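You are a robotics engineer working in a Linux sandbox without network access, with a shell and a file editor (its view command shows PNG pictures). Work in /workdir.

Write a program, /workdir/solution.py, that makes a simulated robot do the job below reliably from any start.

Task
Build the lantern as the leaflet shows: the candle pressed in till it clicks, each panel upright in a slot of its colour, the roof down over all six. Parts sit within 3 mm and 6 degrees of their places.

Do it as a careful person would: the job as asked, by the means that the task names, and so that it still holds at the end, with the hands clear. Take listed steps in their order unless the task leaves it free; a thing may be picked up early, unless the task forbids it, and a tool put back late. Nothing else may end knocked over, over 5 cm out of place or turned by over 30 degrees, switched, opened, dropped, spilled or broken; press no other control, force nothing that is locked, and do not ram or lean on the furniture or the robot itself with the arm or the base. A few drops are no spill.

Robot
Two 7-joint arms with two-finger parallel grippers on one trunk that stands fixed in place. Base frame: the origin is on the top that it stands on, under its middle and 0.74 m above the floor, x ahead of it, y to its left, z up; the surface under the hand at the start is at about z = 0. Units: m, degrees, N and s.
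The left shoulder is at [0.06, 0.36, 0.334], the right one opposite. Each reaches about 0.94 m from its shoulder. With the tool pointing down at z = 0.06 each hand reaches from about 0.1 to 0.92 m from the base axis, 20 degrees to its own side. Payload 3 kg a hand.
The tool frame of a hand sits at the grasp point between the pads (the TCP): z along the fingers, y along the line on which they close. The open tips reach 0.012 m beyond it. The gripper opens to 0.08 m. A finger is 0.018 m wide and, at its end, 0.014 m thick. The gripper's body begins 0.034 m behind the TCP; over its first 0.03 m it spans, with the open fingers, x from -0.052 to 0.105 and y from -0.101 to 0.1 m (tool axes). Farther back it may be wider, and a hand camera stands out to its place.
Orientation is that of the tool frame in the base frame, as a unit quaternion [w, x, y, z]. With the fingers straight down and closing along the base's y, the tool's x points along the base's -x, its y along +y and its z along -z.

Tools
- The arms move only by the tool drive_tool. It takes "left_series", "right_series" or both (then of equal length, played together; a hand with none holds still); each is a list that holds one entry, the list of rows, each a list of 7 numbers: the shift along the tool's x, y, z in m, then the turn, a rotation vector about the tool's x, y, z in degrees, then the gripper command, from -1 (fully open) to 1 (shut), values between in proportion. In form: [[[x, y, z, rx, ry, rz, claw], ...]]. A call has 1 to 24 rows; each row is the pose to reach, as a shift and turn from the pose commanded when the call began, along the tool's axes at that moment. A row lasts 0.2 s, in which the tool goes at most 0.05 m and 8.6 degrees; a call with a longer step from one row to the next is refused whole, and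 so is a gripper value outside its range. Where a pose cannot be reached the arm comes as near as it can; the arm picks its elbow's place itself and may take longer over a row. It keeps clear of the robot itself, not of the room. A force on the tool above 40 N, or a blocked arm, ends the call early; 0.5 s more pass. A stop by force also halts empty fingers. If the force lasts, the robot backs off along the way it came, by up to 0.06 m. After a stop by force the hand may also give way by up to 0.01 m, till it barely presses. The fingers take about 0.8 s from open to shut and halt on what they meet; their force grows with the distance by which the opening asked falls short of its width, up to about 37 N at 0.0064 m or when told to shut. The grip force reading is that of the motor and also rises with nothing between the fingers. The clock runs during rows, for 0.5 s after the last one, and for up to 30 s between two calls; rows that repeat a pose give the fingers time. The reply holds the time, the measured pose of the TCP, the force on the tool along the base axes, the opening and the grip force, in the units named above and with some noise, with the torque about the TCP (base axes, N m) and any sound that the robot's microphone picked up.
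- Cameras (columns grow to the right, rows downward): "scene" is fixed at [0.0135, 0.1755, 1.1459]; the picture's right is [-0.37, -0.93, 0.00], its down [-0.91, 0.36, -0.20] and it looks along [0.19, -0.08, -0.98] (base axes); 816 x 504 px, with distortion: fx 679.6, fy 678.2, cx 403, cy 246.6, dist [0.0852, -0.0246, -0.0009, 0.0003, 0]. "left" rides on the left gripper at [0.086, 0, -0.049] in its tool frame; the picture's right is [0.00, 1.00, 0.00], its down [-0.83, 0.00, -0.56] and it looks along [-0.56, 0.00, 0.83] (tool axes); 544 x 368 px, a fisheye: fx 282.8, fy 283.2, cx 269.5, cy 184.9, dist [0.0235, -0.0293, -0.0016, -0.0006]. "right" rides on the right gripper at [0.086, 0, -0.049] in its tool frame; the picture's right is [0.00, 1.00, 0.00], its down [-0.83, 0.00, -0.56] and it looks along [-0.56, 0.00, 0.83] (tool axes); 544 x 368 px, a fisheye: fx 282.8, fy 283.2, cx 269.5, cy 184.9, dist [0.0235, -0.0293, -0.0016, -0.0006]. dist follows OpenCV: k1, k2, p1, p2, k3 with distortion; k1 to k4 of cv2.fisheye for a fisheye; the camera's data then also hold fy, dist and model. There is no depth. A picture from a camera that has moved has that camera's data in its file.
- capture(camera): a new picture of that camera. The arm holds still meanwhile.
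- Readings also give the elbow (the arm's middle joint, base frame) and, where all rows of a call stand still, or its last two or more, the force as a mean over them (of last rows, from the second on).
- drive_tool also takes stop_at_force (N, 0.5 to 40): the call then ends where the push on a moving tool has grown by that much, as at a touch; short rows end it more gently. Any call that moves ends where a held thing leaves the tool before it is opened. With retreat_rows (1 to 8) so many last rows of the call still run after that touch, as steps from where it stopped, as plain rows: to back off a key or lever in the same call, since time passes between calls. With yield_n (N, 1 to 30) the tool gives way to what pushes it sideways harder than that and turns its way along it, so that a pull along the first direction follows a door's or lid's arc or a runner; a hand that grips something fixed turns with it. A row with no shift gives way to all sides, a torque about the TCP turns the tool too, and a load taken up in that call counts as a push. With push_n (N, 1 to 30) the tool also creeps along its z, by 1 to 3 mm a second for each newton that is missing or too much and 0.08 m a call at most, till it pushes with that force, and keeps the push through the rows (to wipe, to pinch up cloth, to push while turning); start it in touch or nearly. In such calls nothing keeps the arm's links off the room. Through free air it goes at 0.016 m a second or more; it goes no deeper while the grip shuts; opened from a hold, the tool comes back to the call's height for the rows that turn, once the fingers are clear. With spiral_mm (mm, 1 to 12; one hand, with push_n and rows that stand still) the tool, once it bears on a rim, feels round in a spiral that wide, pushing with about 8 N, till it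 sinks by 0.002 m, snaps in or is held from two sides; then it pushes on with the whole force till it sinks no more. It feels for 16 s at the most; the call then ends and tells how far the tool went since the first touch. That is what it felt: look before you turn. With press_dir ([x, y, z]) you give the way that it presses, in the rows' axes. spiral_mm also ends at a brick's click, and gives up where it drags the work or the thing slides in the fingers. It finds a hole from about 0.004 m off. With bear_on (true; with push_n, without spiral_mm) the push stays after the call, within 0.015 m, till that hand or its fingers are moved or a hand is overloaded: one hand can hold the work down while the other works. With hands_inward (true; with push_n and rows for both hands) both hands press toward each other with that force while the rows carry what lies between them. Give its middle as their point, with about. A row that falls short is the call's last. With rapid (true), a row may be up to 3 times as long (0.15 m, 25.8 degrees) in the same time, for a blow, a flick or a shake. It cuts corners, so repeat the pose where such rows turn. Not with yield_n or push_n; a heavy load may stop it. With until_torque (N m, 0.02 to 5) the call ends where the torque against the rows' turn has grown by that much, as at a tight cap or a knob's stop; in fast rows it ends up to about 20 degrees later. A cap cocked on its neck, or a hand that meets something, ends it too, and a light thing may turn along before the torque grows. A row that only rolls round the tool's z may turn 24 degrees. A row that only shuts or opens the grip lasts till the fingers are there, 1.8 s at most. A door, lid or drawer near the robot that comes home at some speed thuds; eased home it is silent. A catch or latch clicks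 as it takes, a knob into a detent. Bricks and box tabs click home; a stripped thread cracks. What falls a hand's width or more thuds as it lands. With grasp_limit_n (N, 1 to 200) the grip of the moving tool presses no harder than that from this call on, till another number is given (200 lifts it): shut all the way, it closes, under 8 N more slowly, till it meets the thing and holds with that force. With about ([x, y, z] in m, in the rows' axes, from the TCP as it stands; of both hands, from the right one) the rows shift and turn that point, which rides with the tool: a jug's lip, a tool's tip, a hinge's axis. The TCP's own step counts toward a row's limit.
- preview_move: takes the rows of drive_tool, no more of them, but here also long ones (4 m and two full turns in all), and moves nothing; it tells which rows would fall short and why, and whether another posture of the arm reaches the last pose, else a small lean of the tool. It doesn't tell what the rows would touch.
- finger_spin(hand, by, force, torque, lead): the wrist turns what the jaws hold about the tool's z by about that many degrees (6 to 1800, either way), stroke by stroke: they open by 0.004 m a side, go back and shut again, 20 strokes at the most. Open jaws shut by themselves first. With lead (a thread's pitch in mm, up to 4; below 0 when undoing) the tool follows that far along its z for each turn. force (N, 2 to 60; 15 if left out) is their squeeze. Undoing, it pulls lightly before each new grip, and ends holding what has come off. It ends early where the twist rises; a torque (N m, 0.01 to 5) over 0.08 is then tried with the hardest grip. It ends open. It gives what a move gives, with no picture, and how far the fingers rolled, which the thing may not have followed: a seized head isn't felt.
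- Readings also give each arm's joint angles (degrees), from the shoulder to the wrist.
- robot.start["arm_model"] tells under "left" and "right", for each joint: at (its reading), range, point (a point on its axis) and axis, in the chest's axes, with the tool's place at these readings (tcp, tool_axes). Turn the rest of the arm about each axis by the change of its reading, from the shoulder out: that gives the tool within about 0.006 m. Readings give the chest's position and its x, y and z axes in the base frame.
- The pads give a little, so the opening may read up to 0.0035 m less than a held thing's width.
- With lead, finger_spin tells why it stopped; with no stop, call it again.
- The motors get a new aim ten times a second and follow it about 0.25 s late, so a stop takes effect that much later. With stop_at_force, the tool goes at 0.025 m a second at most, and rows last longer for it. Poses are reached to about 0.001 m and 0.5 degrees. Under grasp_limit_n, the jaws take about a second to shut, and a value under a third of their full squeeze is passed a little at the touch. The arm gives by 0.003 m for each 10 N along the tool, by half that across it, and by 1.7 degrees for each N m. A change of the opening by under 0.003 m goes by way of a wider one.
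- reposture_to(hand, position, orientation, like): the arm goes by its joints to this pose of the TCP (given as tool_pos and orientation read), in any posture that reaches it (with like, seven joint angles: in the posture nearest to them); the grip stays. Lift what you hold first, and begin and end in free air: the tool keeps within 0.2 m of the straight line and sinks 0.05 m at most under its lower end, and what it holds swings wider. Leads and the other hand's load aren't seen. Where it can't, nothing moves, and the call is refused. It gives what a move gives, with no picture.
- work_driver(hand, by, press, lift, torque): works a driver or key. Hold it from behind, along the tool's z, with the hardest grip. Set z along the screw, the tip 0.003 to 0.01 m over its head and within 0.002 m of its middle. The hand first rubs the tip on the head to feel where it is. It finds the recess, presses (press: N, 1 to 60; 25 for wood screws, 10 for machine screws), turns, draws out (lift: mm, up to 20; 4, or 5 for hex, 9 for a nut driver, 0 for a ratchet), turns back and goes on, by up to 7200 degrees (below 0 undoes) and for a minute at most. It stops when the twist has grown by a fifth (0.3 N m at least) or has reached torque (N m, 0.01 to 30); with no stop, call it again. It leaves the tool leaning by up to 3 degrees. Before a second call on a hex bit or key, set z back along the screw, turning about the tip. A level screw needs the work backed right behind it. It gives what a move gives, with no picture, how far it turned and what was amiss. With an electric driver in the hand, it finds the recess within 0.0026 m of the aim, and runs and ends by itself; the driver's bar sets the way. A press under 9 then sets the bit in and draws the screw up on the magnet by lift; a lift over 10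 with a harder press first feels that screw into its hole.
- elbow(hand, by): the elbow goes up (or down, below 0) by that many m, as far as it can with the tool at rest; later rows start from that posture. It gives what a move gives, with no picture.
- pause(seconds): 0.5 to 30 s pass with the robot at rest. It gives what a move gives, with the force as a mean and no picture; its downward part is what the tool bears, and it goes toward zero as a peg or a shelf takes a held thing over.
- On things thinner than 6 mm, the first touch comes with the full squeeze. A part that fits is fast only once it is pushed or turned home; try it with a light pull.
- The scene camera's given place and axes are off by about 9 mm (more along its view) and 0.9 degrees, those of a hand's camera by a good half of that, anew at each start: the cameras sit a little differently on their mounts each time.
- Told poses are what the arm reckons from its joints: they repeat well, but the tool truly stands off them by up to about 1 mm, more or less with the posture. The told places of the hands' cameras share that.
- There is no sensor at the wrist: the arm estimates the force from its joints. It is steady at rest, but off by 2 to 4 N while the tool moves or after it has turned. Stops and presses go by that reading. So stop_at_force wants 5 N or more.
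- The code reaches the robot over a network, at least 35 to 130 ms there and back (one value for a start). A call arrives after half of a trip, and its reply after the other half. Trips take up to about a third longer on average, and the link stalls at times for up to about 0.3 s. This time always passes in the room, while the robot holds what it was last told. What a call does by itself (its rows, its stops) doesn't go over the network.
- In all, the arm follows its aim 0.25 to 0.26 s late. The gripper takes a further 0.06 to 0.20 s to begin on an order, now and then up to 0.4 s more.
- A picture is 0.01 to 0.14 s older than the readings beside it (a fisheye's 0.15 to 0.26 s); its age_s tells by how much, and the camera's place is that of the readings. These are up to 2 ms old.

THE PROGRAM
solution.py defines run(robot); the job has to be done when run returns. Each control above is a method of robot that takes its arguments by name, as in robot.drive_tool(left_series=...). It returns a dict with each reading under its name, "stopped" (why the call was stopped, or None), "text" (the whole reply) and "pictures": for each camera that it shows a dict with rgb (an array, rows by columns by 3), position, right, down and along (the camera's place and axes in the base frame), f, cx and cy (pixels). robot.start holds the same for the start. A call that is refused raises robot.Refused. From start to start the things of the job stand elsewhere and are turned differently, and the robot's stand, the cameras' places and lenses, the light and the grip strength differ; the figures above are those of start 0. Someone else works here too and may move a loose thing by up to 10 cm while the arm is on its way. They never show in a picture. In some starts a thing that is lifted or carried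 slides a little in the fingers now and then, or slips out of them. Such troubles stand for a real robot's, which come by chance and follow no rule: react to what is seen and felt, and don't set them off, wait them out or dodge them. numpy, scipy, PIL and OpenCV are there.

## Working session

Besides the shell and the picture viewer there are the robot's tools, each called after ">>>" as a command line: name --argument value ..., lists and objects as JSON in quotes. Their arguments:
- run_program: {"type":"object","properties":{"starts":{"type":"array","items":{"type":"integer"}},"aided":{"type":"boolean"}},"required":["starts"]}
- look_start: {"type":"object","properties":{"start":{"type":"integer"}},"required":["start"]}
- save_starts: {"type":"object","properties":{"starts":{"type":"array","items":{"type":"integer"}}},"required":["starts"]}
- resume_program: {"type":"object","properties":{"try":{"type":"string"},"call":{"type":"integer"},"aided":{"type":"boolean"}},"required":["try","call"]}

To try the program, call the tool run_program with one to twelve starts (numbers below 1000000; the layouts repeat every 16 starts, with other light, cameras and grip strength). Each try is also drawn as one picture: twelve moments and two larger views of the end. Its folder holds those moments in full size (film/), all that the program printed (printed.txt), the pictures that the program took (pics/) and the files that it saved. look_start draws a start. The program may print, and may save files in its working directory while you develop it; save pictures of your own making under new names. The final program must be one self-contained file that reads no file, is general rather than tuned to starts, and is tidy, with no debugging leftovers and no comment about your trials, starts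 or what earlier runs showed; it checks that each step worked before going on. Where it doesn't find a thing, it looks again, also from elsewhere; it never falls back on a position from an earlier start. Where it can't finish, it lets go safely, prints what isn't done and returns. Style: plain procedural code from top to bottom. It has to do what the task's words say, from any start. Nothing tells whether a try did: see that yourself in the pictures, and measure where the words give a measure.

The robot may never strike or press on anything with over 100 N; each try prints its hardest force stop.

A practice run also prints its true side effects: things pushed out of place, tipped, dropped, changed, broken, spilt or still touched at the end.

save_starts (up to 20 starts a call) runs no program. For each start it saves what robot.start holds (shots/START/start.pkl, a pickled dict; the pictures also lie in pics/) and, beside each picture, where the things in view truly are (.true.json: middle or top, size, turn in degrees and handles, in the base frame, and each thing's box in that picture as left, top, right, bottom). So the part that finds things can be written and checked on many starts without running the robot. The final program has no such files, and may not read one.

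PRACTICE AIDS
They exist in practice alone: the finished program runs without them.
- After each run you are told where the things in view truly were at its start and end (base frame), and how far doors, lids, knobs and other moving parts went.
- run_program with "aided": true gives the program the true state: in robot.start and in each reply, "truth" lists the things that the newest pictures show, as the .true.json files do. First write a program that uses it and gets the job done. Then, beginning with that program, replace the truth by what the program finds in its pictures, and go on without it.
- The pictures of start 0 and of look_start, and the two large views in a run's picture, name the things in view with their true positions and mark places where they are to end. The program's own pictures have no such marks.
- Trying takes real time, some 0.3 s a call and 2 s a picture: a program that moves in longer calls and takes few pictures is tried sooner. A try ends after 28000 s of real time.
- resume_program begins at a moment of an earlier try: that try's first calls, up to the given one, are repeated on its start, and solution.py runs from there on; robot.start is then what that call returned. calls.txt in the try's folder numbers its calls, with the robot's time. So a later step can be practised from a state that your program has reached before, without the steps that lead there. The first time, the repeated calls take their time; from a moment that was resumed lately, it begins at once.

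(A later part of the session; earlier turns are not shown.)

```bash
cd /workdir; cat src/c_plan.py src/d_move.py src/e_find.py
```

```text
# ---------------------------------------------------------------- planning the arms' postures

# Balls (x, y, z, radius) that fill the hand, in the tool frame.
HAND_BALLS = np.array([[x, y, -0.052, 0.018] for x in (-0.014, 0.014) for y in np.linspace(-0.086, 0.086, 9)]
                      + [[0, y, -0.085, 0.032] for y in np.linspace(-0.075, 0.075, 5)]
                      + [[0.088, 0, -0.058, 0.025], [0.055, 0, -0.075, 0.025], [-0.036, 0, -0.06, 0.019]]
                      + [[0, 0, z, 0.05] for z in (-0.135, -0.19, -0.24)])
LOAD_BALLS = {'candle': [[0, 0, 0.012, 0.022]],
              'roof': [[*point, 0.022] for point in ring(0.058, 0.012, 12)] + [[0, 0, 0.03, 0.04]],
              **{colour: [[x, 0, z, 0.016] for x in (-0.014, 0.014) for z in (0.012, 0.04, 0.068, 0.096)] for colour in COLOURS}}


def forward(hand, joints):
    """The tool's poses and the joints' points and axes, for rows of joint angles."""
    model, joints = ARMS[hand]['model'], np.atleast_2d(joints)
    points, axes = np.zeros((2, len(joints), 7, 3))
    pose = np.tile(np.eye(4), (len(joints), 1, 1))
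    for j, (point, axis) in enumerate(zip(model['points'], model['axes'])):
        rotation = pose[:, :3, :3]
        points[:, j], axes[:, j] = rotation @ point + pose[:, :3, 3], rotation @ axis
        by, cross = np.radians(joints[:, j] - model['at'][j])[:, None, None], np.cross(np.eye(3), axis)
        pose[:, :3, :3] = rotation @ (np.eye(3) + np.sin(by) * cross + (1 - np.cos(by)) * (cross @ cross))
        pose[:, :3, 3] = points[:, j] - pose[:, :3, :3] @ point
    return pose @ model['tool'], points, axes


def cramp(hand, joints):
    """Per joint, from 0 to 1, how near it is to its upper limit, and from 0 to -1 to its lower one."""
    low, high = ARMS[hand]['model']['range'].T
    return (1 - (high - joints) / [20, 15, 20, 14, 20, 15, 20]).clip(0) - (1 - (joints - low) / [20, 15, 20, 45, 20, 12, 20]).clip(0)


def solve(hand, goals, joints, rounds, ease=0.0):
    """Joint angles near the given ones that bring the tool to the goals, and which of them do; with ease, they shun their limits."""
    low, high = ARMS[hand]['model']['range'].T + [[2.5], [-2.5]]
    for k in range(rounds):
        poses, points, axes = forward(hand, joints)
        twist = Rotation.from_matrix(goals[..., :3, :3] @ poses[:, :3, :3].transpose(0, 2, 1)).as_rotvec()
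        error = np.hstack([goals[..., :3, 3] - poses[:, :3, 3], 0.3 * twist])[..., None]
        effect = np.concatenate([np.cross(axes, poses[:, None, :3, 3] - points), 0.3 * axes], 2)
        drift = -np.radians(ease * (k < rounds - 5) * cramp(hand, joints))[..., None]
        for _ in range(2):
            jacobian = effect.transpose(0, 2, 1)
            step = np.degrees(drift + effect @ np.linalg.solve(jacobian @ effect + 1e-4 * np.eye(6), error - jacobian @ drift))[..., 0]
            movable = ~((joints <= low) & (step < 0) | (joints >= high) & (step > 0))[..., None]
            effect, drift = effect * movable, drift * movable
        joints = np.clip(joints + step * 20 / np.abs(step).max(1, keepdims=True).clip(20), low, high)
    return joints, np.linalg.norm(error[..., 0], axis=1) < 5e-4


def balls(hand, joints, opening, load=None):
    """Centres and radii of balls that fill the arm, from the shoulder out, then the hand and its load."""
    poses, points, axes = forward(hand, joints)
    shoulder, upper, elbow, wrist = points[:, 1], points[:, 2], points[:, 3], points[:, 4]
    fore = axes[:, 4] * ((elbow - wrist) * axes[:, 4]).sum(1, keepdims=True)
    inward = -SIDE[hand] * axes[:, 5]
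    arm = [(shoulder - [0, 0, z], 0.065) for z in (0.1, 0.17)] + [(shoulder + s * axes[:, 1], 0.065) for s in (-0.06, 0, 0.06)]
    arm += [(shoulder + t * (upper - shoulder), 0.065) for t in (0.3, 0.55, 0.8)] + [(elbow + s * axes[:, 3], 0.065) for s in (-0.05, 0.05)]
    arm += [(wrist + t * fore, 0.062) for t in (0.8, 0.6)] + [(wrist + t * fore + 0.08 * inward, 0.04) for t in (0.45, 0.3, 0.15)]
    arm += [(wrist + s * inward, 0.052) for s in (-0.005, 0.075)]
    local = [HAND_BALLS] + [[[0, s * (opening / 2 + 0.006), 0.002, 0.01], [0, s * (opening / 2 + 0.01), -0.02, 0.014]] for s in (-1, 1)]
    if load:
        filling = np.array(LOAD_BALLS[load['kind']])
        local.append(np.column_stack([apply(load['in_hand'], filling[:, :3]), filling[:, 3]]))
    local = np.vstack(local)
    centres = local[:, :3] @ poses[:, :3, :3].transpose(0, 2, 1) + poses[:, None, :3, 3]
    return np.hstack([np.stack([centre for centre, _ in arm], 1), centres]), np.r_[[radius for _, radius in arm], local[:, 3]]


def clearance(hand, joints, obstacles, opening, load=None, other_joints=None, floor=-0.01):
    """The least gap between the arm and the table, the obstacles and the rest of the robot, per row of joint angles."""
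    centres, radii = balls(hand, joints, opening, load)
    other = ARMS[OTHER[hand]]
    theirs, their_radii = balls(OTHER[hand], other['joints'] if other_joints is None else other_joints, other['opening'])
    gaps = np.where(np.arange(len(radii)) < 5, np.inf, centres[..., 2] - floor)
    for part, pose in [(part, np.eye(4)) for part in FIXTURES] + [(thing['hull'], thing['pose']) for thing in obstacles]:
        planes = part['planes'] @ inverse(pose)
        gaps[:, 5:] = np.minimum(gaps[:, 5:], (centres[:, 5:] @ planes[:, :3].T + planes[:, 3]).max(2))
    for centre, radius in zip(theirs[0], their_radii):
        if radius > 0.02:
            gaps = np.minimum(gaps, np.linalg.norm(centres - centre, axis=2) - radius - 0.012)
    for k in range(6):
        gaps[:, 12:] = np.minimum(gaps[:, 12:], np.linalg.norm(centres[:, 12:] - centres[:, k, None], axis=2) - radii[k] - 0.01)
    return (gaps - radii).min(1)


def parked(hand, busy):
    """Joint angles that swing an idle arm outward, its shoulder turned so as to leave most room at the busy point."""
    swung = lambda facing: np.array([facing, -25, -72 - 0.82 * facing, 133 - 0.36 * facing, 0, 65 + 0.35 * facing, -45])
    joints, (x, y) = ARMS[hand]['joints'], busy[:2] - ARMS[hand]['model']['points'][1, :2]
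    if np.hypot(x, y) < 0.34:
        return swung(np.clip(25 * round(np.degrees(np.arctan2(-SIDE[hand] * y, x)) / 25), -25, 50))
    return joints if np.abs(joints - swung(joints[0])).max() < 10 else swung(0)


def first_guesses(hand, goals):
    """Postures to start the search from: the arm facing each goal, with the elbow more or less to either side."""
    towards = goals[:, :2, 3] - ARMS[hand]['model']['points'][1, :2]
    facing = -SIDE[hand] * np.degrees(np.arctan2(towards[:, 1], towards[:, 0]))
    elbows = [[-0.8 * s, 15 + 0.8 * abs(s), s, 125, -s, 60, -45] for s in (0, -25, 25, -50, 50, -75, 75)]
    elbows += [[-s, -30, s, 150, 0.6 * s, 50, -45] for s in (-35, 35, -70, 70)]
    guesses = (np.array(elbows) + facing[:, None, None] * np.eye(7)[0]).reshape(-1, 7)
    poses, _, axes = forward(hand, guesses)
    have, want = poses[:, :3, 1], np.repeat(goals[:, :3, 1], len(elbows), 0)
    guesses[:, 6] += np.degrees(np.arctan2((np.cross(have, want) * axes[:, 6]).sum(1), (have * want).sum(1)))
    return guesses


def postures(hand, chains, obstacles, opening, load=None, other_joints=None):
    """For each chain of tool poses the strain of its best posture (inf if there is none), and that posture at its first pose.

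    A load counts at the first pose only, since the later ones bring it into touch."""
    chains = np.array(chains)
    other_joints = parked(OTHER[hand], chains[0, -1, :3, 3]) if other_joints is None else other_joints
    joints = first_guesses(hand, chains[:, 0])
    tries = len(joints) // len(chains)
    strain, alive = np.zeros(len(joints)), np.arange(len(joints))
    for k in range(chains.shape[1]):
        joints, reached = solve(hand, chains[alive // tries, k], joints, 10 if k else 28, ease=0 if k else 8)
        if k == 0:
            first = joints
            for shunned in ARMS[hand]['shunned']:
                reached &= np.abs(joints - shunned).max(1) > 8
        gap = clearance(hand, joints, obstacles, opening, None if k else load, other_joints)
        cost = 6 * (cramp(hand, joints) ** 2).sum(1) + ((joints[:, [2, 4]] / 70) ** 2).sum(1) + 5 * (1 - gap / 0.02).clip(0) ** 2
        strain[alive] = np.where(reached & (gap > 0.002), np.maximum(strain[alive], cost), np.inf)
        joints, alive = joints[np.isfinite(strain[alive])], alive[np.isfinite(strain[alive])]
        if not len(alive):
            break
    strain += np.abs(first - ARMS[hand]['joints']).sum(1) / 600
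    best = strain.reshape(-1, tries).argmin(1) + tries * np.arange(len(chains))
    return strain[best], first[best]


def route(hand, goal):
    """Postures that lead from the present one to the goal, with free room along the straight ways between them."""
    arm = ARMS[hand]
    ends = np.array([arm['joints'], goal])
    weights = np.array([1, 1, 1, 1, 0.7, 0.7, 0.4])
    gaps = lambda joints: clearance(hand, joints, all_but(arm['load']), arm['opening'], arm['load'], floor=0.09)
    end_gaps = gaps(ends)

    def free(a, b):
        way = np.linspace(a, b, 3 + int(np.abs((b - a) * weights).max() / 1.5))
        from_ends = np.abs((way[:, None] - ends) * weights).max(2)
        return (gaps(way) > np.minimum(0.02, (end_gaps - 0.004 + from_ends * 0.001).min(1))).all()

    if free(*ends):
        return [goal]
    between = np.linspace(*ends, 5)
    nodes = [solve(hand, shift(x, 0, z) @ forward(hand, between)[0], between, 20)[0] for x in (0, -0.08) for z in (0.05, 0.12, 0.2)]
    nodes += [between - [0, back, 0, -back / 3, 0, 0, 0] for back in (20, 40, 60)]
    nodes += [np.linspace(*ends, 100) + np.random.default_rng(0).normal(0, 22, (100, 7))]
    nodes = np.clip(np.vstack(nodes), *(arm['model']['range'].T + [[8], [-8]]))
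    nodes = np.vstack([ends, nodes[gaps(nodes) > 0.025][:70]])
    length = np.linalg.norm((nodes[:, None] - nodes) * weights, axis=2) + 20
    a, b = np.triu_indices(len(nodes), 1)
    tight = gaps((nodes[a] + nodes[b]) / 2) < np.minimum(0.02, end_gaps.min())
    length[a[tight], b[tight]] = length[b[tight], a[tight]] = np.inf
    for _ in range(150):
        before = shortest_path(length, indices=1, return_predecessors=True)[1]
        if before[0] < 0:
            break
        path = [0]
        while path[-1] != 1:
            path.append(before[path[-1]])
        blocked = [(a, b) for a, b in zip(path, path[1:]) if not free(nodes[a], nodes[b])]
        if not blocked:
            return nodes[path[1:]]
        for a, b in blocked:
            length[a, b] = length[b, a] = np.inf
    raise Trouble('there is no free way for the %s arm' % hand)


def load_model(hand, start):
    told, chest = start['arm_model'][hand], frame(start['chest position'], np.array(start['chest axes']).T)
    axes = np.array(told['axis']) @ chest[:3, :3].T
    ranges = np.array(told['range'], float)
    ranges[5, 0] = 10  # folded any further, the hand comes too near the forearm
    return dict(at=np.array(told['at']), range=ranges, points=apply(chest, told['point']),
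                axes=axes / np.linalg.norm(axes, axis=1, keepdims=True),
                tool=chest @ frame(told['tcp'], Rotation.from_matrix(np.array(told['tool_axes']).T).as_matrix()))


# ---------------------------------------------------------------- moving

def take_readings(reply):
    for hand, arm in ARMS.items():
        w, x, y, z = reply[hand + '_orientation']
        arm.update(pose=frame(reply[hand + '_tool_pos'], Rotation.from_quat([x, y, z, w]).as_matrix()),
                   joints=np.array(reply[hand + '_joint angles']), opening=reply[hand + '_opening'])


def command(robot, hand, goal, control, arguments):
    """Makes one call that moves a hand to a goal. Returns its reply, which also tells whether the hand arrived."""
    arm = ARMS[hand]
    try:
        reply = control(**arguments)
    except robot.Refused as refusal:
        raise Trouble('the %s arm refused to move: %s' % (hand, refusal))
    take_readings(reply)
    load = arm['load']
    if load:
        load['pose'] = arm['pose'] @ load['in_hand']
        if arm['opening'] < load['width'] / 2:
            arm['load'] = None
            set_fingers(robot, hand, load['width'])
            raise Trouble('%s slipped out of the fingers' % name_of(load['kind']))
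    return dict(reply, arrived=not reply['stopped'] and distance(arm['pose'], goal) < 0.005 and angle(arm['pose'], goal) < 2.5)


def follow(robot, hand, poses, **options):
    """Moves a hand through the poses, one a row."""
    arm = ARMS[hand]
    steps = [inverse(arm['pose']) @ pose for pose in poses]
    rows = [[*step[:3, 3].tolist(), *Rotation.from_matrix(step[:3, :3]).as_rotvec(degrees=True).tolist(), arm['claw']] for step in steps]
    return command(robot, hand, poses[-1], robot.drive_tool, {hand + '_series': [rows], **options})


def drive(robot, hand, goal, step, rest=1, **options):
    """Moves a hand straight towards a goal, at most step m a row."""
    start = ARMS[hand]['pose']
    relative = inverse(start) @ goal
    whole = np.r_[relative[:3, 3], Rotation.from_matrix(relative[:3, :3]).as_rotvec()]
    count = min(int(max(distance(start, goal) / step, angle(start, goal) / 7)) + 1, 24 - rest)
    return follow(robot, hand, [start @ nudge(whole * min(k / count, 1)) for k in range(1, count + rest + 1)], **options)


def glide(robot, hand, goal, step=0.035, **options):
    """Moves a hand straight to a goal. The force reading jumps at times, so only a second stop counts."""
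    if not any(drive(robot, hand, goal, step, **options)['arrived'] for _ in range(2)):
        raise Trouble('the %s hand did not get through' % hand)


def set_fingers(robot, hand, opening):
    arm = ARMS[hand]
    if arm['claw'] != 1 - opening / 0.04:
        arm['claw'] = 1 - opening / 0.04
        drive(robot, hand, arm['pose'], 1, rest=0)


def travel(robot, hand, joints):
    """Takes an arm to a posture, by a free way and in legs that are short enough to be followed closely."""
    arm = ARMS[hand]
    for node in route(hand, joints):
        legs = int(np.abs((node - arm['joints']) / [60, 60, 60, 60, 100, 100, 180]).max()) + 1
        for stop in np.linspace(arm['joints'], node, legs + 1)[1:]:
            pose = forward(hand, stop)[0][0]
            x, y, z, w = Rotation.from_matrix(pose[:3, :3]).as_quat().tolist()
            reply = command(robot, hand, pose, robot.reposture_to,
                            dict(hand=hand, position=pose[:3, 3].tolist(), orientation=[w, x, y, z], like=stop.tolist()))
            if not reply['arrived']:
                raise Trouble('the %s arm was stopped on its way (%s)' % (hand, reply['stopped']))


def reach(robot, hand, chains, obstacles, extra_strain=0.0):
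    """Takes an arm to the start of the chain of poses that it follows best, and returns which. An idle other arm makes way."""
    arm, idle = ARMS[hand], ARMS[OTHER[hand]]
    aside = parked(OTHER[hand], chains[0][-1][:3, 3])
    if not idle['load'] and np.abs(idle['joints'] - aside).max() > 10:
        try:
            travel(robot, OTHER[hand], aside)
        except Trouble as trouble:
            print(trouble)
    for _ in range(4):
        strain, joints = postures(hand, chains, obstacles, arm['opening'], arm['load'], idle['joints'])
        best, load = np.argmin(strain + extra_strain), arm['load']
        if not np.isfinite(strain[best]):
            break
        try:
            travel(robot, hand, joints[best])
            return best
        except Trouble as trouble:
            if arm['load'] is not load:
                raise
            print(trouble)
            arm['shunned'].append(joints[best])
            drive(robot, hand, shift(z=0.05 * (arm['pose'][2, 3] < 0.35)) @ arm['pose'], 0.03)
    raise Trouble('the %s hand cannot get where it is needed' % hand)


def look(robot, hand):
    arm = ARMS[hand]
    return make_view(hand, robot.capture(camera=hand)['pictures'][hand], arm['pose'], arm['opening'])


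# ---------------------------------------------------------------- finding the things

CAMERA = shift(0.086, 0, -0.049) @ turn('y', -34.2)
# Where the survey's tool goes, as x, y and tilt for the left hand; the right one mirrors it.
SURVEYS = [[(0.4, 0.44, 36), (0.4, 0.1, 36), (0.25, 0.07, 15)], [(0.36, 0.54, 30), (0.38, 0.22, 36), (0.3, -0.04, 25)]]
# How many there are of each kind, and the least score at which one counts as found.
WANTED = {'leaflet': (1, 0.35), 'base': (1, 0.45), 'roof': (1, 0.55), 'holder': (2, 0.45), 'candle': (1, 0.4),
          **{colour: (2, 0.35) for colour in COLOURS}}
LEANING = np.array([0.01, 0.01, 2e-4, 0.02, 0.005, 0.15])
SLIDING = np.array([0.01, 0.01, 1e-5, 1e-5, 1e-5, 1e-5])
FREE = np.array([0.01, 0.01, 0.01, 0.1, 0.1, 0.1])
WIDE = (14, 9, 5, 3, 2, 2)
FIRST_OFFSETS = [shift(y=y) @ turn('z', yaw) for y in (0, -0.006, 0.006) for yaw in (0, -5, 5)] + [shift(-0.007), shift(0.007)]


def name_of(kind):
    return 'the %s panel' % kind if kind in COLOURS else 'the ' + kind


def unknown_ground(height):
    """Stands in for what has not been found yet."""
    return add_thing('unknown', np.eye(4), [box((0, -0.7, -1), (0.72, 0.62, height), spacing=9)])


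def overview(robot, round_number):
    """Pictures of the table from both hands. A hand with a load goes first and then waits over its own side."""
    views = []
    for hand in sorted(HANDS, key=lambda hand: not ARMS[hand]['load']):
        load, stations = ARMS[hand]['load'], SURVEYS[round_number % len(SURVEYS)]
        if not load:
            set_fingers(robot, hand, 0.08)
        for x, y, tilt in stations[::-1] if load else stations:
            turns = [0, 25, -25, 50, -50, 90, -90]
            chains = [[shift(x, SIDE[hand] * y, 0.41 if load else 0.36) @ downward(yaw, tilt)] for yaw in turns]
            reach(robot, hand, chains, all_but(load), np.abs(turns) / 15)
            views.append(look(robot, hand))
            views[-1]['fingers'] += [(load['shape'], load['pose'])] if load else []
    return views


def is_held(thing):
    return any(arm['load'] is thing for arm in ARMS.values())


def freedom_of(kind):
    return LEANING if kind in COLOURS else SLIDING if kind == 'candle' else ON_TABLE


def move_thing(thing, pose):
    """Notes a thing's new pose. What is built into the base goes with it."""
    thing['pose'] = pose
    if thing['kind'] == 'base':
        for part in THINGS:
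            if part['seat'] is not None:
                part['pose'] = pose @ part['seat']


def find_cartons(views):
    """Notes whatever large brown things stand about, as blocks to keep clear of."""
    brown = (from_above(views, 'wood', 0.008, TABLE) > 0.5).astype(np.uint8)
    brown[:, brown.mean(0) > 0.45] = 0  # what is brown from front to back is the next table
    brown = cv2.morphologyEx(cv2.morphologyEx(brown, cv2.MORPH_CLOSE, np.ones((9, 9))), cv2.MORPH_OPEN, np.ones((36, 36)))
    for contour in cv2.findContours(brown, cv2.RETR_EXTERNAL, cv2.CHAIN_APPROX_SIMPLE)[0]:
        corners = cv2.boxPoints(cv2.minAreaRect(contour))[:, ::-1] * CELL + TABLE[::2]
        block = add_thing('carton', np.eye(4), [solid([[x, y, z] for x, y in corners for z in (0, 0.16)], spacing=9)])
        if any(gap_to(block, thing['pose'][:3, 3] + [0, 0, 0.05]) < 0.01 for thing in things('base', 'roof', 'holder', *COLOURS)):
            THINGS.pop()


def missing_kinds():
    return [kind for kind, (count, _) in WANTED.items() for _ in range(count - len(things(kind)))]


def find_things(views):
    """Finds everything anew that stands upright and is not built in yet."""
    former = things('base')
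    THINGS[:] = [thing for thing in THINGS if thing['seat'] is not None or is_held(thing)]
    for kind, (count, least) in WANTED.items():
        for pose, score in search(views, kind, TABLE, 8):
            in_the_way = things('leaflet', kind) if kind in COLOURS + ('candle',) else things('leaflet', 'base', kind)
            clear = all(gap_to(thing, apply(pose, grid((-0.01, 0.01), [0], [0.012]))) > 0.015 for thing in in_the_way)
            if score > least and clear and len(things(kind)) < count and pose[0, 3] > 0.03:
                if kind == 'base' and former and angle(pose, former[0]['pose']) > 90:
                    pose = pose @ turn('z', 180)
                move_thing(add_thing(kind, pose), pose @ shift(z=FLOOR * (kind in COLOURS)))
    find_cartons(views)


def occluders(*left_out):
    return all_but(*left_out, *things('carton'))


def refine(views):
    """Fits the loose things to the pictures. A part that does not fit as if it stood upright is struck out, and so is a panel stuck in the base."""
    for thing in things('base', 'roof', 'candle', 'holder', *COLOURS):
        if thing['seat'] is None and not is_held(thing):
            pose, shares = fit(views, thing['shape'], thing['pose'], occluders(thing), freedom_of(thing['kind']))
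            move_thing(thing, pose)
            stuck = thing['kind'] in COLOURS and gap_to(things('base')[0], pose[:3, 3]) < 0.01
            if stuck or np.sort(shares)[-2] < {'base': 0, 'holder': 0.2, 'roof': 0.8}.get(thing['kind'], 0.45):
                THINGS[:] = all_but(thing)


def aimed_at(point, span, yaw, tilt):
    """The tool pose at which the camera looks at a point from that far off."""
    return frame(point) @ downward(yaw, tilt) @ turn('y', -34.2) @ shift(z=-span) @ inverse(CAMERA)


def look_around(robot, hand, point, stations):
    """Pictures of a point from different sides, one for each station: a distance and the tilts to choose from."""
    views, used = [], []
    for span, tilts in stations:
        options = [(yaw, tilt) for yaw in range(0, 360, 30) for tilt in tilts]
        nearness = [sum(6 * max(0, 1 - angle(turn('z', yaw), turn('z', other)) / 110) for other in used) for yaw, _ in options]
        used.append(options[reach(robot, hand, [[aimed_at(point, span, *option)] for option in options], THINGS, np.array(nearness))][0])
        views.append(look(robot, hand))
    return views


def calibrate(robot, hand, far_views):
    """Measures how a hand's camera sits on its mount, from pictures of the base."""
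    base = things('base')[0]
    views = look_around(robot, hand, apply(base['pose'], [0, 0, 0.02]), [(0.24, (15, 30)), (0.17, (0, 15, -15)), (0.2, (0, 15, 30, -15))])
    views += [view for view in far_views if view['hand'] == hand]
    pose, shares = fit(views, base['shape'], base['pose'], all_but(base), reaches=(20, 14, 10, 7, 5, 3, 2, 2), calibrate=hand)
    if shares[:3].min() < 0.4:
        MOUNT[hand] = np.zeros(6)
        raise Trouble('the base did not look as expected')
    move_thing(base, pose)


def examine(robot, thing):
    """Measures a fallen part's pose, in pictures from three sides. It is struck out if they do not show it."""
    kind, middle = thing['kind'], apply(thing['pose'], middle_of(thing['kind']))
    hand = min(HANDS, key=lambda hand: bool(ARMS[hand]['load']) - SIDE[hand] * middle[1])
    views = look_around(robot, hand, middle, [(0.24, (0, 15, 30, -15))] * 3)
    THINGS[:] = all_but(thing)
    pose, score = search_fallen(views, kind)
    thing['pose'], shares = fit(views, thing['shape'], pose, occluders(), FREE, reaches=(6, 4, 3, 2, 2))
    print('PLAN examine', kind, apply(thing['pose'], middle_of(kind)).round(3), thing['pose'][2, :3].round(2), round(score, 2), shares.round(2))
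    if score > 0.4 and shares.max() > 0.5:
        THINGS.append(thing)


def survey(robot, first_round):
    """Looks over the table, and again from elsewhere if a part is missing. What does not stand upright is then looked at closely."""
    views = []
    for round_number in (first_round, first_round + 1):
        ground = unknown_ground(0.27)
        try:
            views += overview(robot, round_number)
        finally:
            THINGS[:] = all_but(ground)
        find_things(views)
        if not missing_kinds():
            break
    if not (things('base') and things('leaflet')):
        raise Trouble('the base or the leaflet is not to be seen')
    for hand in HANDS[::-1]:
        if not MOUNT[hand].any():
            calibrate(robot, hand, views)
    refine(views)
    HOMES[:] = HOMES or [holder['pose'] for holder in things('holder')]
    for kind in missing_kinds():
        if kind != 'holder':
            pose, score = search_fallen(views, kind)
            print('PLAN fallen', kind, apply(pose, middle_of(kind)).round(3), round(score, 2))
            if score > 0.1:
                add_thing(kind, pose)['fallen'] = True
                examine(robot, THINGS[-1])


def locate(view, thing, with_panels=False):
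    """Measures a thing's pose from close by, if need be helped by the panels that stand in it. It must be about where it was last seen."""
    panels = [panel for panel in things(*COLOURS) if with_panels and panel['seat'] is not None]
    shape = thing['shape'] + [solid(apply(panel['seat'], panel['shape'][0]['corners']), panel['kind']) for panel in panels]
    upright = frame(thing['pose'][:3, 3]) @ turn('z', yaw_of(thing['pose']))
    freedom, pivot = (SLIDING, upright) if thing['fallen'] else (freedom_of(thing['kind']), None)
    fits = [fit([view], shape, upright @ offset @ inverse(upright) @ thing['pose'], occluders(thing, *panels), freedom, pivot, WIDE)
            for offset in FIRST_OFFSETS]
    pose, (share,) = max(fits, key=lambda result: result[1][0] + 0.04 * (result is fits[0]))
    if share < 0.35:
        raise Trouble('%s is not where it was' % name_of(thing['kind']))
    move_thing(thing, pose)
```

```bash
cd /workdir; cat src/f_job.py
```

```text
# ---------------------------------------------------------------- choosing grips

# Per part: its width in the fingers, their opening, the height and tilts of the grip, the step between the grip's turns, the turn after
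# which the part looks the same, how far to the side the hand looks from when taking and when placing it, and how deep its seat is.
HANDLING = {
    'candle': dict(width=0.038, opening=0.053, height=0.021, tilts=(0, 15, -15, 28, -28), step=20, symmetry=20, aside=(0, 0), depth=0.008),
    'roof': dict(width=0.022, opening=0.046, height=0.053, tilts=(0, 15, -15, 28, -28, 40), step=20, symmetry=60, aside=(0, 0.19), depth=0.008),
    **{colour: dict(width=0.0035, opening=0.024, height=0.101, tilts=(0, 10, -10), step=180, symmetry=180, aside=(0.028, 0.028), depth=0.017)
       for colour in COLOURS}}
# The leaflet's steps: the candle, three panels side by side, the other three, the roof.
STEPS = [('candle', shift(z=FLOOR))] + [(COLOURS[k % 3], SLOTS[k]) for k in (5, 4, 3, 2, 1, 0)] + [('roof', shift(z=0.113))]
CARRY_HEIGHT = 0.145


def open_steps():
    return [(kind, seat) for kind, seat in STEPS
            if not any(thing['seat'] is not None and distance(thing['seat'], seat) < 0.01 for thing in things(kind))]


def loose(*kinds):
    return [thing for thing in things(*kinds) if thing['seat'] is None]


def riders(host):
    """The parts that stand in the base or in a holder."""
    return [thing for thing in things('candle', *COLOURS) if not thing['fallen'] and gap_to(host, thing['pose'][:3, 3]) < 0]


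def level(thing):
    """A thing's pose without its lean, and at the same place where it is gripped."""
    height = HANDLING[thing['kind']]['height']
    return frame(apply(thing['pose'], [0, 0, height])) @ turn('z', yaw_of(thing['pose'])) @ shift(z=-height)


def way_to(pose, grip, aside):
    """The tool's way to a part at this pose: high up and to the side, lower down to look, right over it, at it."""
    tool = pose @ grip
    x, y = aside * tool[:2, 1]
    return [shift(x, y, max(0.045, CARRY_HEIGHT - pose[2, 3])) @ tool, shift(x, y, 0.045) @ tool, shift(z=0.03) @ tool, tool]


def outward(host, seat, grip):
    """The sides along the grip's y from which a seat can be approached."""
    across = (seat @ grip)[:2, 1] @ seat[:2, 3]
    return (np.sign(across),) * 2 if host['kind'] == 'base' and abs(across) > 0.02 else (1, -1)


def grips_for(kind):
    """The tool poses, in a part's frame, at which it can be held, and how awkward each is."""
    handling = HANDLING[kind]
    options = [(yaw, tilt) for tilt in handling['tilts'] for yaw in range(0, 360, handling['step'])]
    return [shift(z=handling['height'] + abs(tilt) / 20000) @ downward(yaw, tilt) for yaw, tilt in options], np.abs(options)[:, 1] / 25


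def taking_ways(thing, onward=()):
    """Every way to a standing part, two for each grip, each going on through the given shifts."""
    aside = HANDLING[thing['kind']]['aside'][0]
    ways = [way_to(level(thing), grip, side * aside) for grip in grips_for(thing['kind'])[0] for side in (1, -1)]
    return [way + [step @ way[-1] for step in onward] for way in ways]


def in_the_way_of(thing):
    return all_but(thing, *[base for base in things('base') if thing['kind'] == 'candle' and distance(base['pose'], thing['pose']) < 0.035])


def taking_strain(hand, thing, onward=()):
    """Per grip, the least strain with which a hand takes a standing part."""
    return postures(hand, taking_ways(thing, onward), in_the_way_of(thing), HANDLING[thing['kind']]['opening'])[0].reshape(-1, 2).min(1)


def placing_strain(hand, kind, host, seat, thing=None):
    """Per grip, the least strain with which a part that is held so goes into a seat, turned whichever way fits."""
    handling, (grips, awkwardness) = HANDLING[kind], grips_for(kind)
    ways = [way_to(host['pose'] @ seat, grip, side * handling['aside'][1]) for grip in grips for side in outward(host, seat, grip)]
    strain = postures(hand, ways, all_but(thing, host), handling['width'] + 0.01)[0]
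    strain = strain.reshape(len(handling['tilts']), 360 // handling['symmetry'], -1, 2)
    return np.broadcast_to(strain.min((1, 3))[:, None], strain.shape[:3]).ravel() + awkwardness


def plan(thing, seat):
    """The least strain with which a standing part gets to its seat, the hand that takes it, and the strain each grip brings later on.

    A panel may pass from one hand to the other by way of a holder."""
    taking = {hand: taking_strain(hand, thing) for hand in HANDS}
    placing = {hand: placing_strain(hand, thing['kind'], things('base')[0], seat, thing) for hand in HANDS}
    options = [(hand, placing[hand]) for hand in HANDS]
    if thing['kind'] in COLOURS:
        options += [(hand, grips_for(thing['kind'])[1] + placing[OTHER[hand]].min() + 25) for hand in HANDS]
    return min([((taking[hand] + later).min(), hand, later) for hand, later in options], key=lambda option: option[0])


# ---------------------------------------------------------------- taking and placing

# How far off the measured seat a part is set at each try: x, y and turn.
TRIES = [(0, 0, 0), (0, 0, 0), (0, 0, 1), (0, 0, -1), (0.001, 0, 0), (-0.001, 0, 0), (0, 0.001, 0), (0, -0.001, 0)]
IN_HAND = np.array([0.004, 0.001, 0.002, 0.01, 0.04, 0.01])
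ACROSS_PADS = np.array([1e-5, 0.001, 1e-5, 0.004, 1e-5, 1e-5])


def close_on(robot, hand, thing, grip, width):
    """Shuts the fingers and checks that they hold something of that width."""
    arm = ARMS[hand]
    before = arm['opening']
    set_fingers(robot, hand, 0)
    if abs(arm['opening'] - width + 0.001) > 0.003 or arm['opening'] < 0.0015:
        set_fingers(robot, hand, before)
        raise Trouble('the fingers missed %s' % name_of(thing['kind']))
    arm['load'] = thing
    thing.update(in_hand=inverse(grip), width=width)


def let_go(robot, hand):
    ARMS[hand]['load'] = None
    set_fingers(robot, hand, ARMS[hand]['opening'] + 0.0125)


def seize(robot, hand, thing, later_strain, onward=()):
    """Grips a standing part. Returns the way that the hand came by."""
    handling = HANDLING[thing['kind']]
    set_fingers(robot, hand, handling['opening'])
    chosen = reach(robot, hand, taking_ways(thing, onward), in_the_way_of(thing), np.repeat(later_strain, 2))
    glide(robot, hand, taking_ways(thing)[chosen][1], rest=2, stop_at_force=15)
    locate(look(robot, hand), thing if thing['seat'] is None else things('base')[0])
    way = taking_ways(thing)[chosen]
    glide(robot, hand, way[2], stop_at_force=10)
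    glide(robot, hand, way[3], 0.005, stop_at_force=8)
    close_on(robot, hand, thing, grips_for(thing['kind'])[0][chosen // 2], handling['width'])
    return way


def take(robot, hand, thing, later_strain):
    high, _, over, _ = seize(robot, hand, thing, later_strain)
    glide(robot, hand, over, 0.01, rest=0)
    glide(robot, hand, high)


def measure_panel(view, tool, thing):
    """A held panel's pose. The pads fix its plane; the two ends of the edge that faces the camera show how it has slid and swung."""
    pose, shares = fit([view], thing['shape'], tool @ thing['in_hand'], freedom=ACROSS_PADS, pivot=tool, reaches=(6, 4, 3, 2))
    near = 0.027 * np.sign(apply(inverse(pose), eye(view)[:3, 3])[0])
    pixels = project(view, apply(pose, grid([near], [0], np.arange(-0.25, 0.135, 0.0002))))
    pixels = pixels[in_picture(view, pixels)]
    pixels = np.stack([np.interp(np.arange(pixels[0, 1], pixels[-1, 1], 0.25), pixels[:, 1], pixels[:, k]) for k in (0, 1)], 1)
    rgb = sum(sample(view['image'], pixels[None] + [k, 0]) for k in (-1, 0, 1))[0] / 3
    like, rows = likeness(rgb, thing['kind']), pixels[4:-4, 1]
    corners = np.array([[near, 0, 0], [near, 0, 0.115]])
    expected = project(view, apply(pose, corners))[:, 1]
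    change = np.linalg.norm(rgb[8:] - rgb[:-8], axis=1)
    covered = np.convolve(like, np.ones(120) / 120)[119:][8:]
    tip = change * covered ** 2 * (1.1 - like[:-8]) / (1 + ((rows - expected[0]) / 40) ** 2) * (rows < expected[1] - 60)
    top = np.abs(np.log(rgb[8:].sum(1) / rgb[:-8].sum(1))) * like[8:] * like[:-8] / (1 + ((rows - expected[1]) / 25) ** 2)
    seen = rows[[tip.argmax(), top.argmax()]]
    moved = lambda slip: tool @ nudge([0, 0, slip[0], 0, slip[1], 0]) @ inverse(tool) @ pose
    slip = least_squares(lambda slip: project(view, apply(moved(slip), corners))[:, 1] - seen, [0, 0], x_scale=[0.001, 0.01]).x
    return moved(slip), covered[tip.argmax()]


def held_sideways(thing):
    return abs(thing['in_hand'][2, 2]) < 0.5


def measure_load(view, hand):
    arm = ARMS[hand]
    thing = arm['load']
    if thing['kind'] in COLOURS and not held_sideways(thing):
        pose, share = measure_panel(view, arm['pose'], thing)
    else:
        pose, (share,) = fit([view], thing['shape'], arm['pose'] @ thing['in_hand'], all_but(thing), IN_HAND, arm['pose'], WIDE)
    print('.held', thing['kind'], (inverse(thing['in_hand']) @ inverse(arm['pose']) @ pose)[:3, 3].round(4), angle(arm['pose'] @ thing['in_hand'], pose), share)
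    if share < 0.3:
        raise Trouble('%s is not to be made out in the fingers' % name_of(thing['kind']))
    thing['pose'], thing['in_hand'] = pose, inverse(arm['pose']) @ pose


def clicked(reply):
    return 'snap' in reply['text'] or 'click' in reply['text']


def press_home(robot, hand, tool):
    """Lowers the load till it bears on something. Returns whether that was its seat. The candle feels its way in if need be, and must click."""
    arm = ARMS[hand]
    kind = arm['load']['kind']
    press = lambda force: drive(robot, hand, shift(z=-0.012) @ tool, 0.003, stop_at_force=force)
    glide(robot, hand, shift(z=HANDLING[kind]['depth'] + 0.004) @ tool, rest=2, stop_at_force=10)
    if kind == 'candle':
        return clicked(press(15)) or clicked(drive(robot, hand, arm['pose'], 1, push_n=20, spiral_mm=5, press_dir=(-tool[2, :3]).tolist()))
    return any(press(8)['stopped'] and abs(arm['pose'][2, 3] - tool[2, 3]) < 0.003 for _ in range(2))


def place(robot, hand, host, seats):
    """Sets a hand's load into the base or a holder, at whichever of the seats suits best. Returns whether it went in."""
    arm = ARMS[hand]
    thing, handling = arm['load'], HANDLING[arm['load']['kind']]
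    seats = [seat @ turn('z', yaw) for seat in seats for yaw in range(0, 360, handling['symmetry'])]
    options = [(seat, side * handling['aside'][1]) for seat in seats for side in outward(host, seat, inverse(thing['in_hand']))]
    way = lambda seat, aside: way_to(host['pose'] @ seat, inverse(thing['in_hand']), aside)
    ways = [way(*option) for option in options]
    if not ways or np.isinf(postures(hand, ways, all_but(thing, host), arm['opening'], thing)[0]).all():
        return False
    seat, aside = options[reach(robot, hand, ways, all_but(thing, host))]
    for x, y, yaw in TRIES:
        glide(robot, hand, way(seat, aside)[1], rest=2, stop_at_force=15)
        view = look(robot, hand)
        measure_load(view, hand)
        locate(view, host, with_panels=thing['kind'] == 'roof')
        _, beside, over, at = way(seat @ shift(x, y) @ turn('z', yaw), aside)
        glide(robot, hand, over, 0.02, rest=0, stop_at_force=15)
        if press_home(robot, hand, at):
            break
        drive(robot, hand, shift(z=over[2, 3] - arm['pose'][2, 3]) @ arm['pose'], 0.015, rest=0)
    else:
        glide(robot, hand, way(seat, aside)[0])
        return False
    if thing['kind'] in COLOURS:
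        locate(look(robot, hand), host)
    let_go(robot, hand)
    thing.update(pose=host['pose'] @ seat, seat=seat if host['kind'] == 'base' else None, fallen=False)
    glide(robot, hand, over, 0.015, rest=0)
    glide(robot, hand, beside, rest=2)
    view = look(robot, hand)
    if thing['kind'] in COLOURS and fit([view], thing['shape'], thing['pose'], all_but(thing), LEANING / 5)[1][0] < 0.3:
        thing['seat'] = None
        raise Trouble('%s did not stay in its place' % name_of(thing['kind']))
    glide(robot, hand, shift(z=max(0, 0.17 - beside[2, 3])) @ beside, rest=0)
    return True


def stand_in_holder(robot, hand, slots):
    """Stands a held panel in a holder, where the hand that best reaches one of the slots can take it anew. Returns whether it could."""
    thing = ARMS[hand]['load']
    taker = min(HANDS, key=lambda taker: min(placing_strain(taker, thing['kind'], things('base')[0], slot, thing).min() for slot in slots))
    for holder in things('holder'):
        others = [(inverse(holder['pose']) @ panel['pose'])[0, 3] for panel in riders(holder) if panel is not thing]
        seats = [shift(x, 0, FLOOR) for x in np.linspace(-0.09, 0.09, 9) if all(abs(x - other) > 0.065 for other in others)]
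        if place(robot, hand, holder, [seat for seat in seats if placing_strain(taker, thing['kind'], holder, seat, thing).min() < 6]):
            return True
    return False


# ---------------------------------------------------------------- making room

def slide(group, offset):
    for thing in group:
        thing['pose'] = offset @ thing['pose']


def hardships(host):
    """How hard it is for the better hand to get at each open slot of the base, or at each panel in a holder."""
    if host['kind'] == 'base':
        strains = [[placing_strain(hand, kind, host, seat).min() for hand in HANDS] for kind, seat in open_steps() if kind in COLOURS]
    else:
        strains = [[taking_strain(hand, panel).min() for hand in HANDS] for panel in riders(host)]
    return np.array([min(*pair, 20) for pair in strains])


def drag(robot, host, offset):
    """Slides the base or a holder over the table, by a part that stands in it. Returns whether a hand could get at one."""
    onward = [offset, shift(z=0.045) @ offset]
    options = [(taking_strain(hand, part, onward).min() + 40 * distance(part['pose'], host['pose']), hand, part)
               for part in riders(host) for hand in HANDS]
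    strain, hand, part = min(options, key=lambda option: option[0], default=(np.inf, None, None))
    if np.isinf(strain):
        return False
    group = [host] + [rider for rider in riders(host) if rider is not part]
    tool = seize(robot, hand, part, grips_for(part['kind'])[1], onward)[-1]
    drive(robot, hand, offset @ tool, 0.005, stop_at_force=12)
    slide(group, offset)
    let_go(robot, hand)
    glide(robot, hand, shift(z=0.045) @ ARMS[hand]['pose'], 0.015, rest=2)
    locate(look(robot, hand), host)
    glide(robot, hand, shift(z=max(0, 0.17 - ARMS[hand]['pose'][2, 3])) @ ARMS[hand]['pose'], rest=0)
    return True


def make_room(robot, host):
    """Where the base or a holder stands too near the robot for the hands to get at it, slides it a little way off."""
    now, pose = hardships(host), host['pose']
    if not (now > 6).any():
        return
    if host['kind'] == 'base':
        offsets = [frame(point) for radius in (0.025, 0.046, 0.07) for point in ring(radius, 0, 12) if point[0] > -0.001]
    else:
        offsets = [pose @ shift(y=y) @ turn('z', yaw) @ inverse(pose) for y in (-0.03, -0.015, 0, 0.015, 0.03) for yaw in (0, -12, 12)]
        offsets = [offset for offset in offsets if any(distance(offset @ pose, home) < 0.035 and abs((offset @ pose)[:, 0] @ home[:, 1]) < 0.25
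                                                       for home in HOMES)]
    group, options = [host] + riders(host), []
    for offset in offsets:
        slide(group, offset)
        if all(gap_between(host, other) > 0.01 for other in all_but(*group)):
            options.append((hardships(host).sum() + 1800 * distance(host['pose'], pose) ** 2 + angle(host['pose'], pose) / 8, offset))
        slide(group, inverse(offset))
    for hardship, offset in sorted(options, key=lambda option: option[0])[:3]:
        if hardship < now.sum() - 2:
            print('PLAN drag', host['kind'], now.round(1), ((offset @ pose)[:2, 3] - pose[:2, 3]).round(3), round(yaw_of(offset)), round(hardship, 1))
            if drag(robot, host, offset):
                return
```

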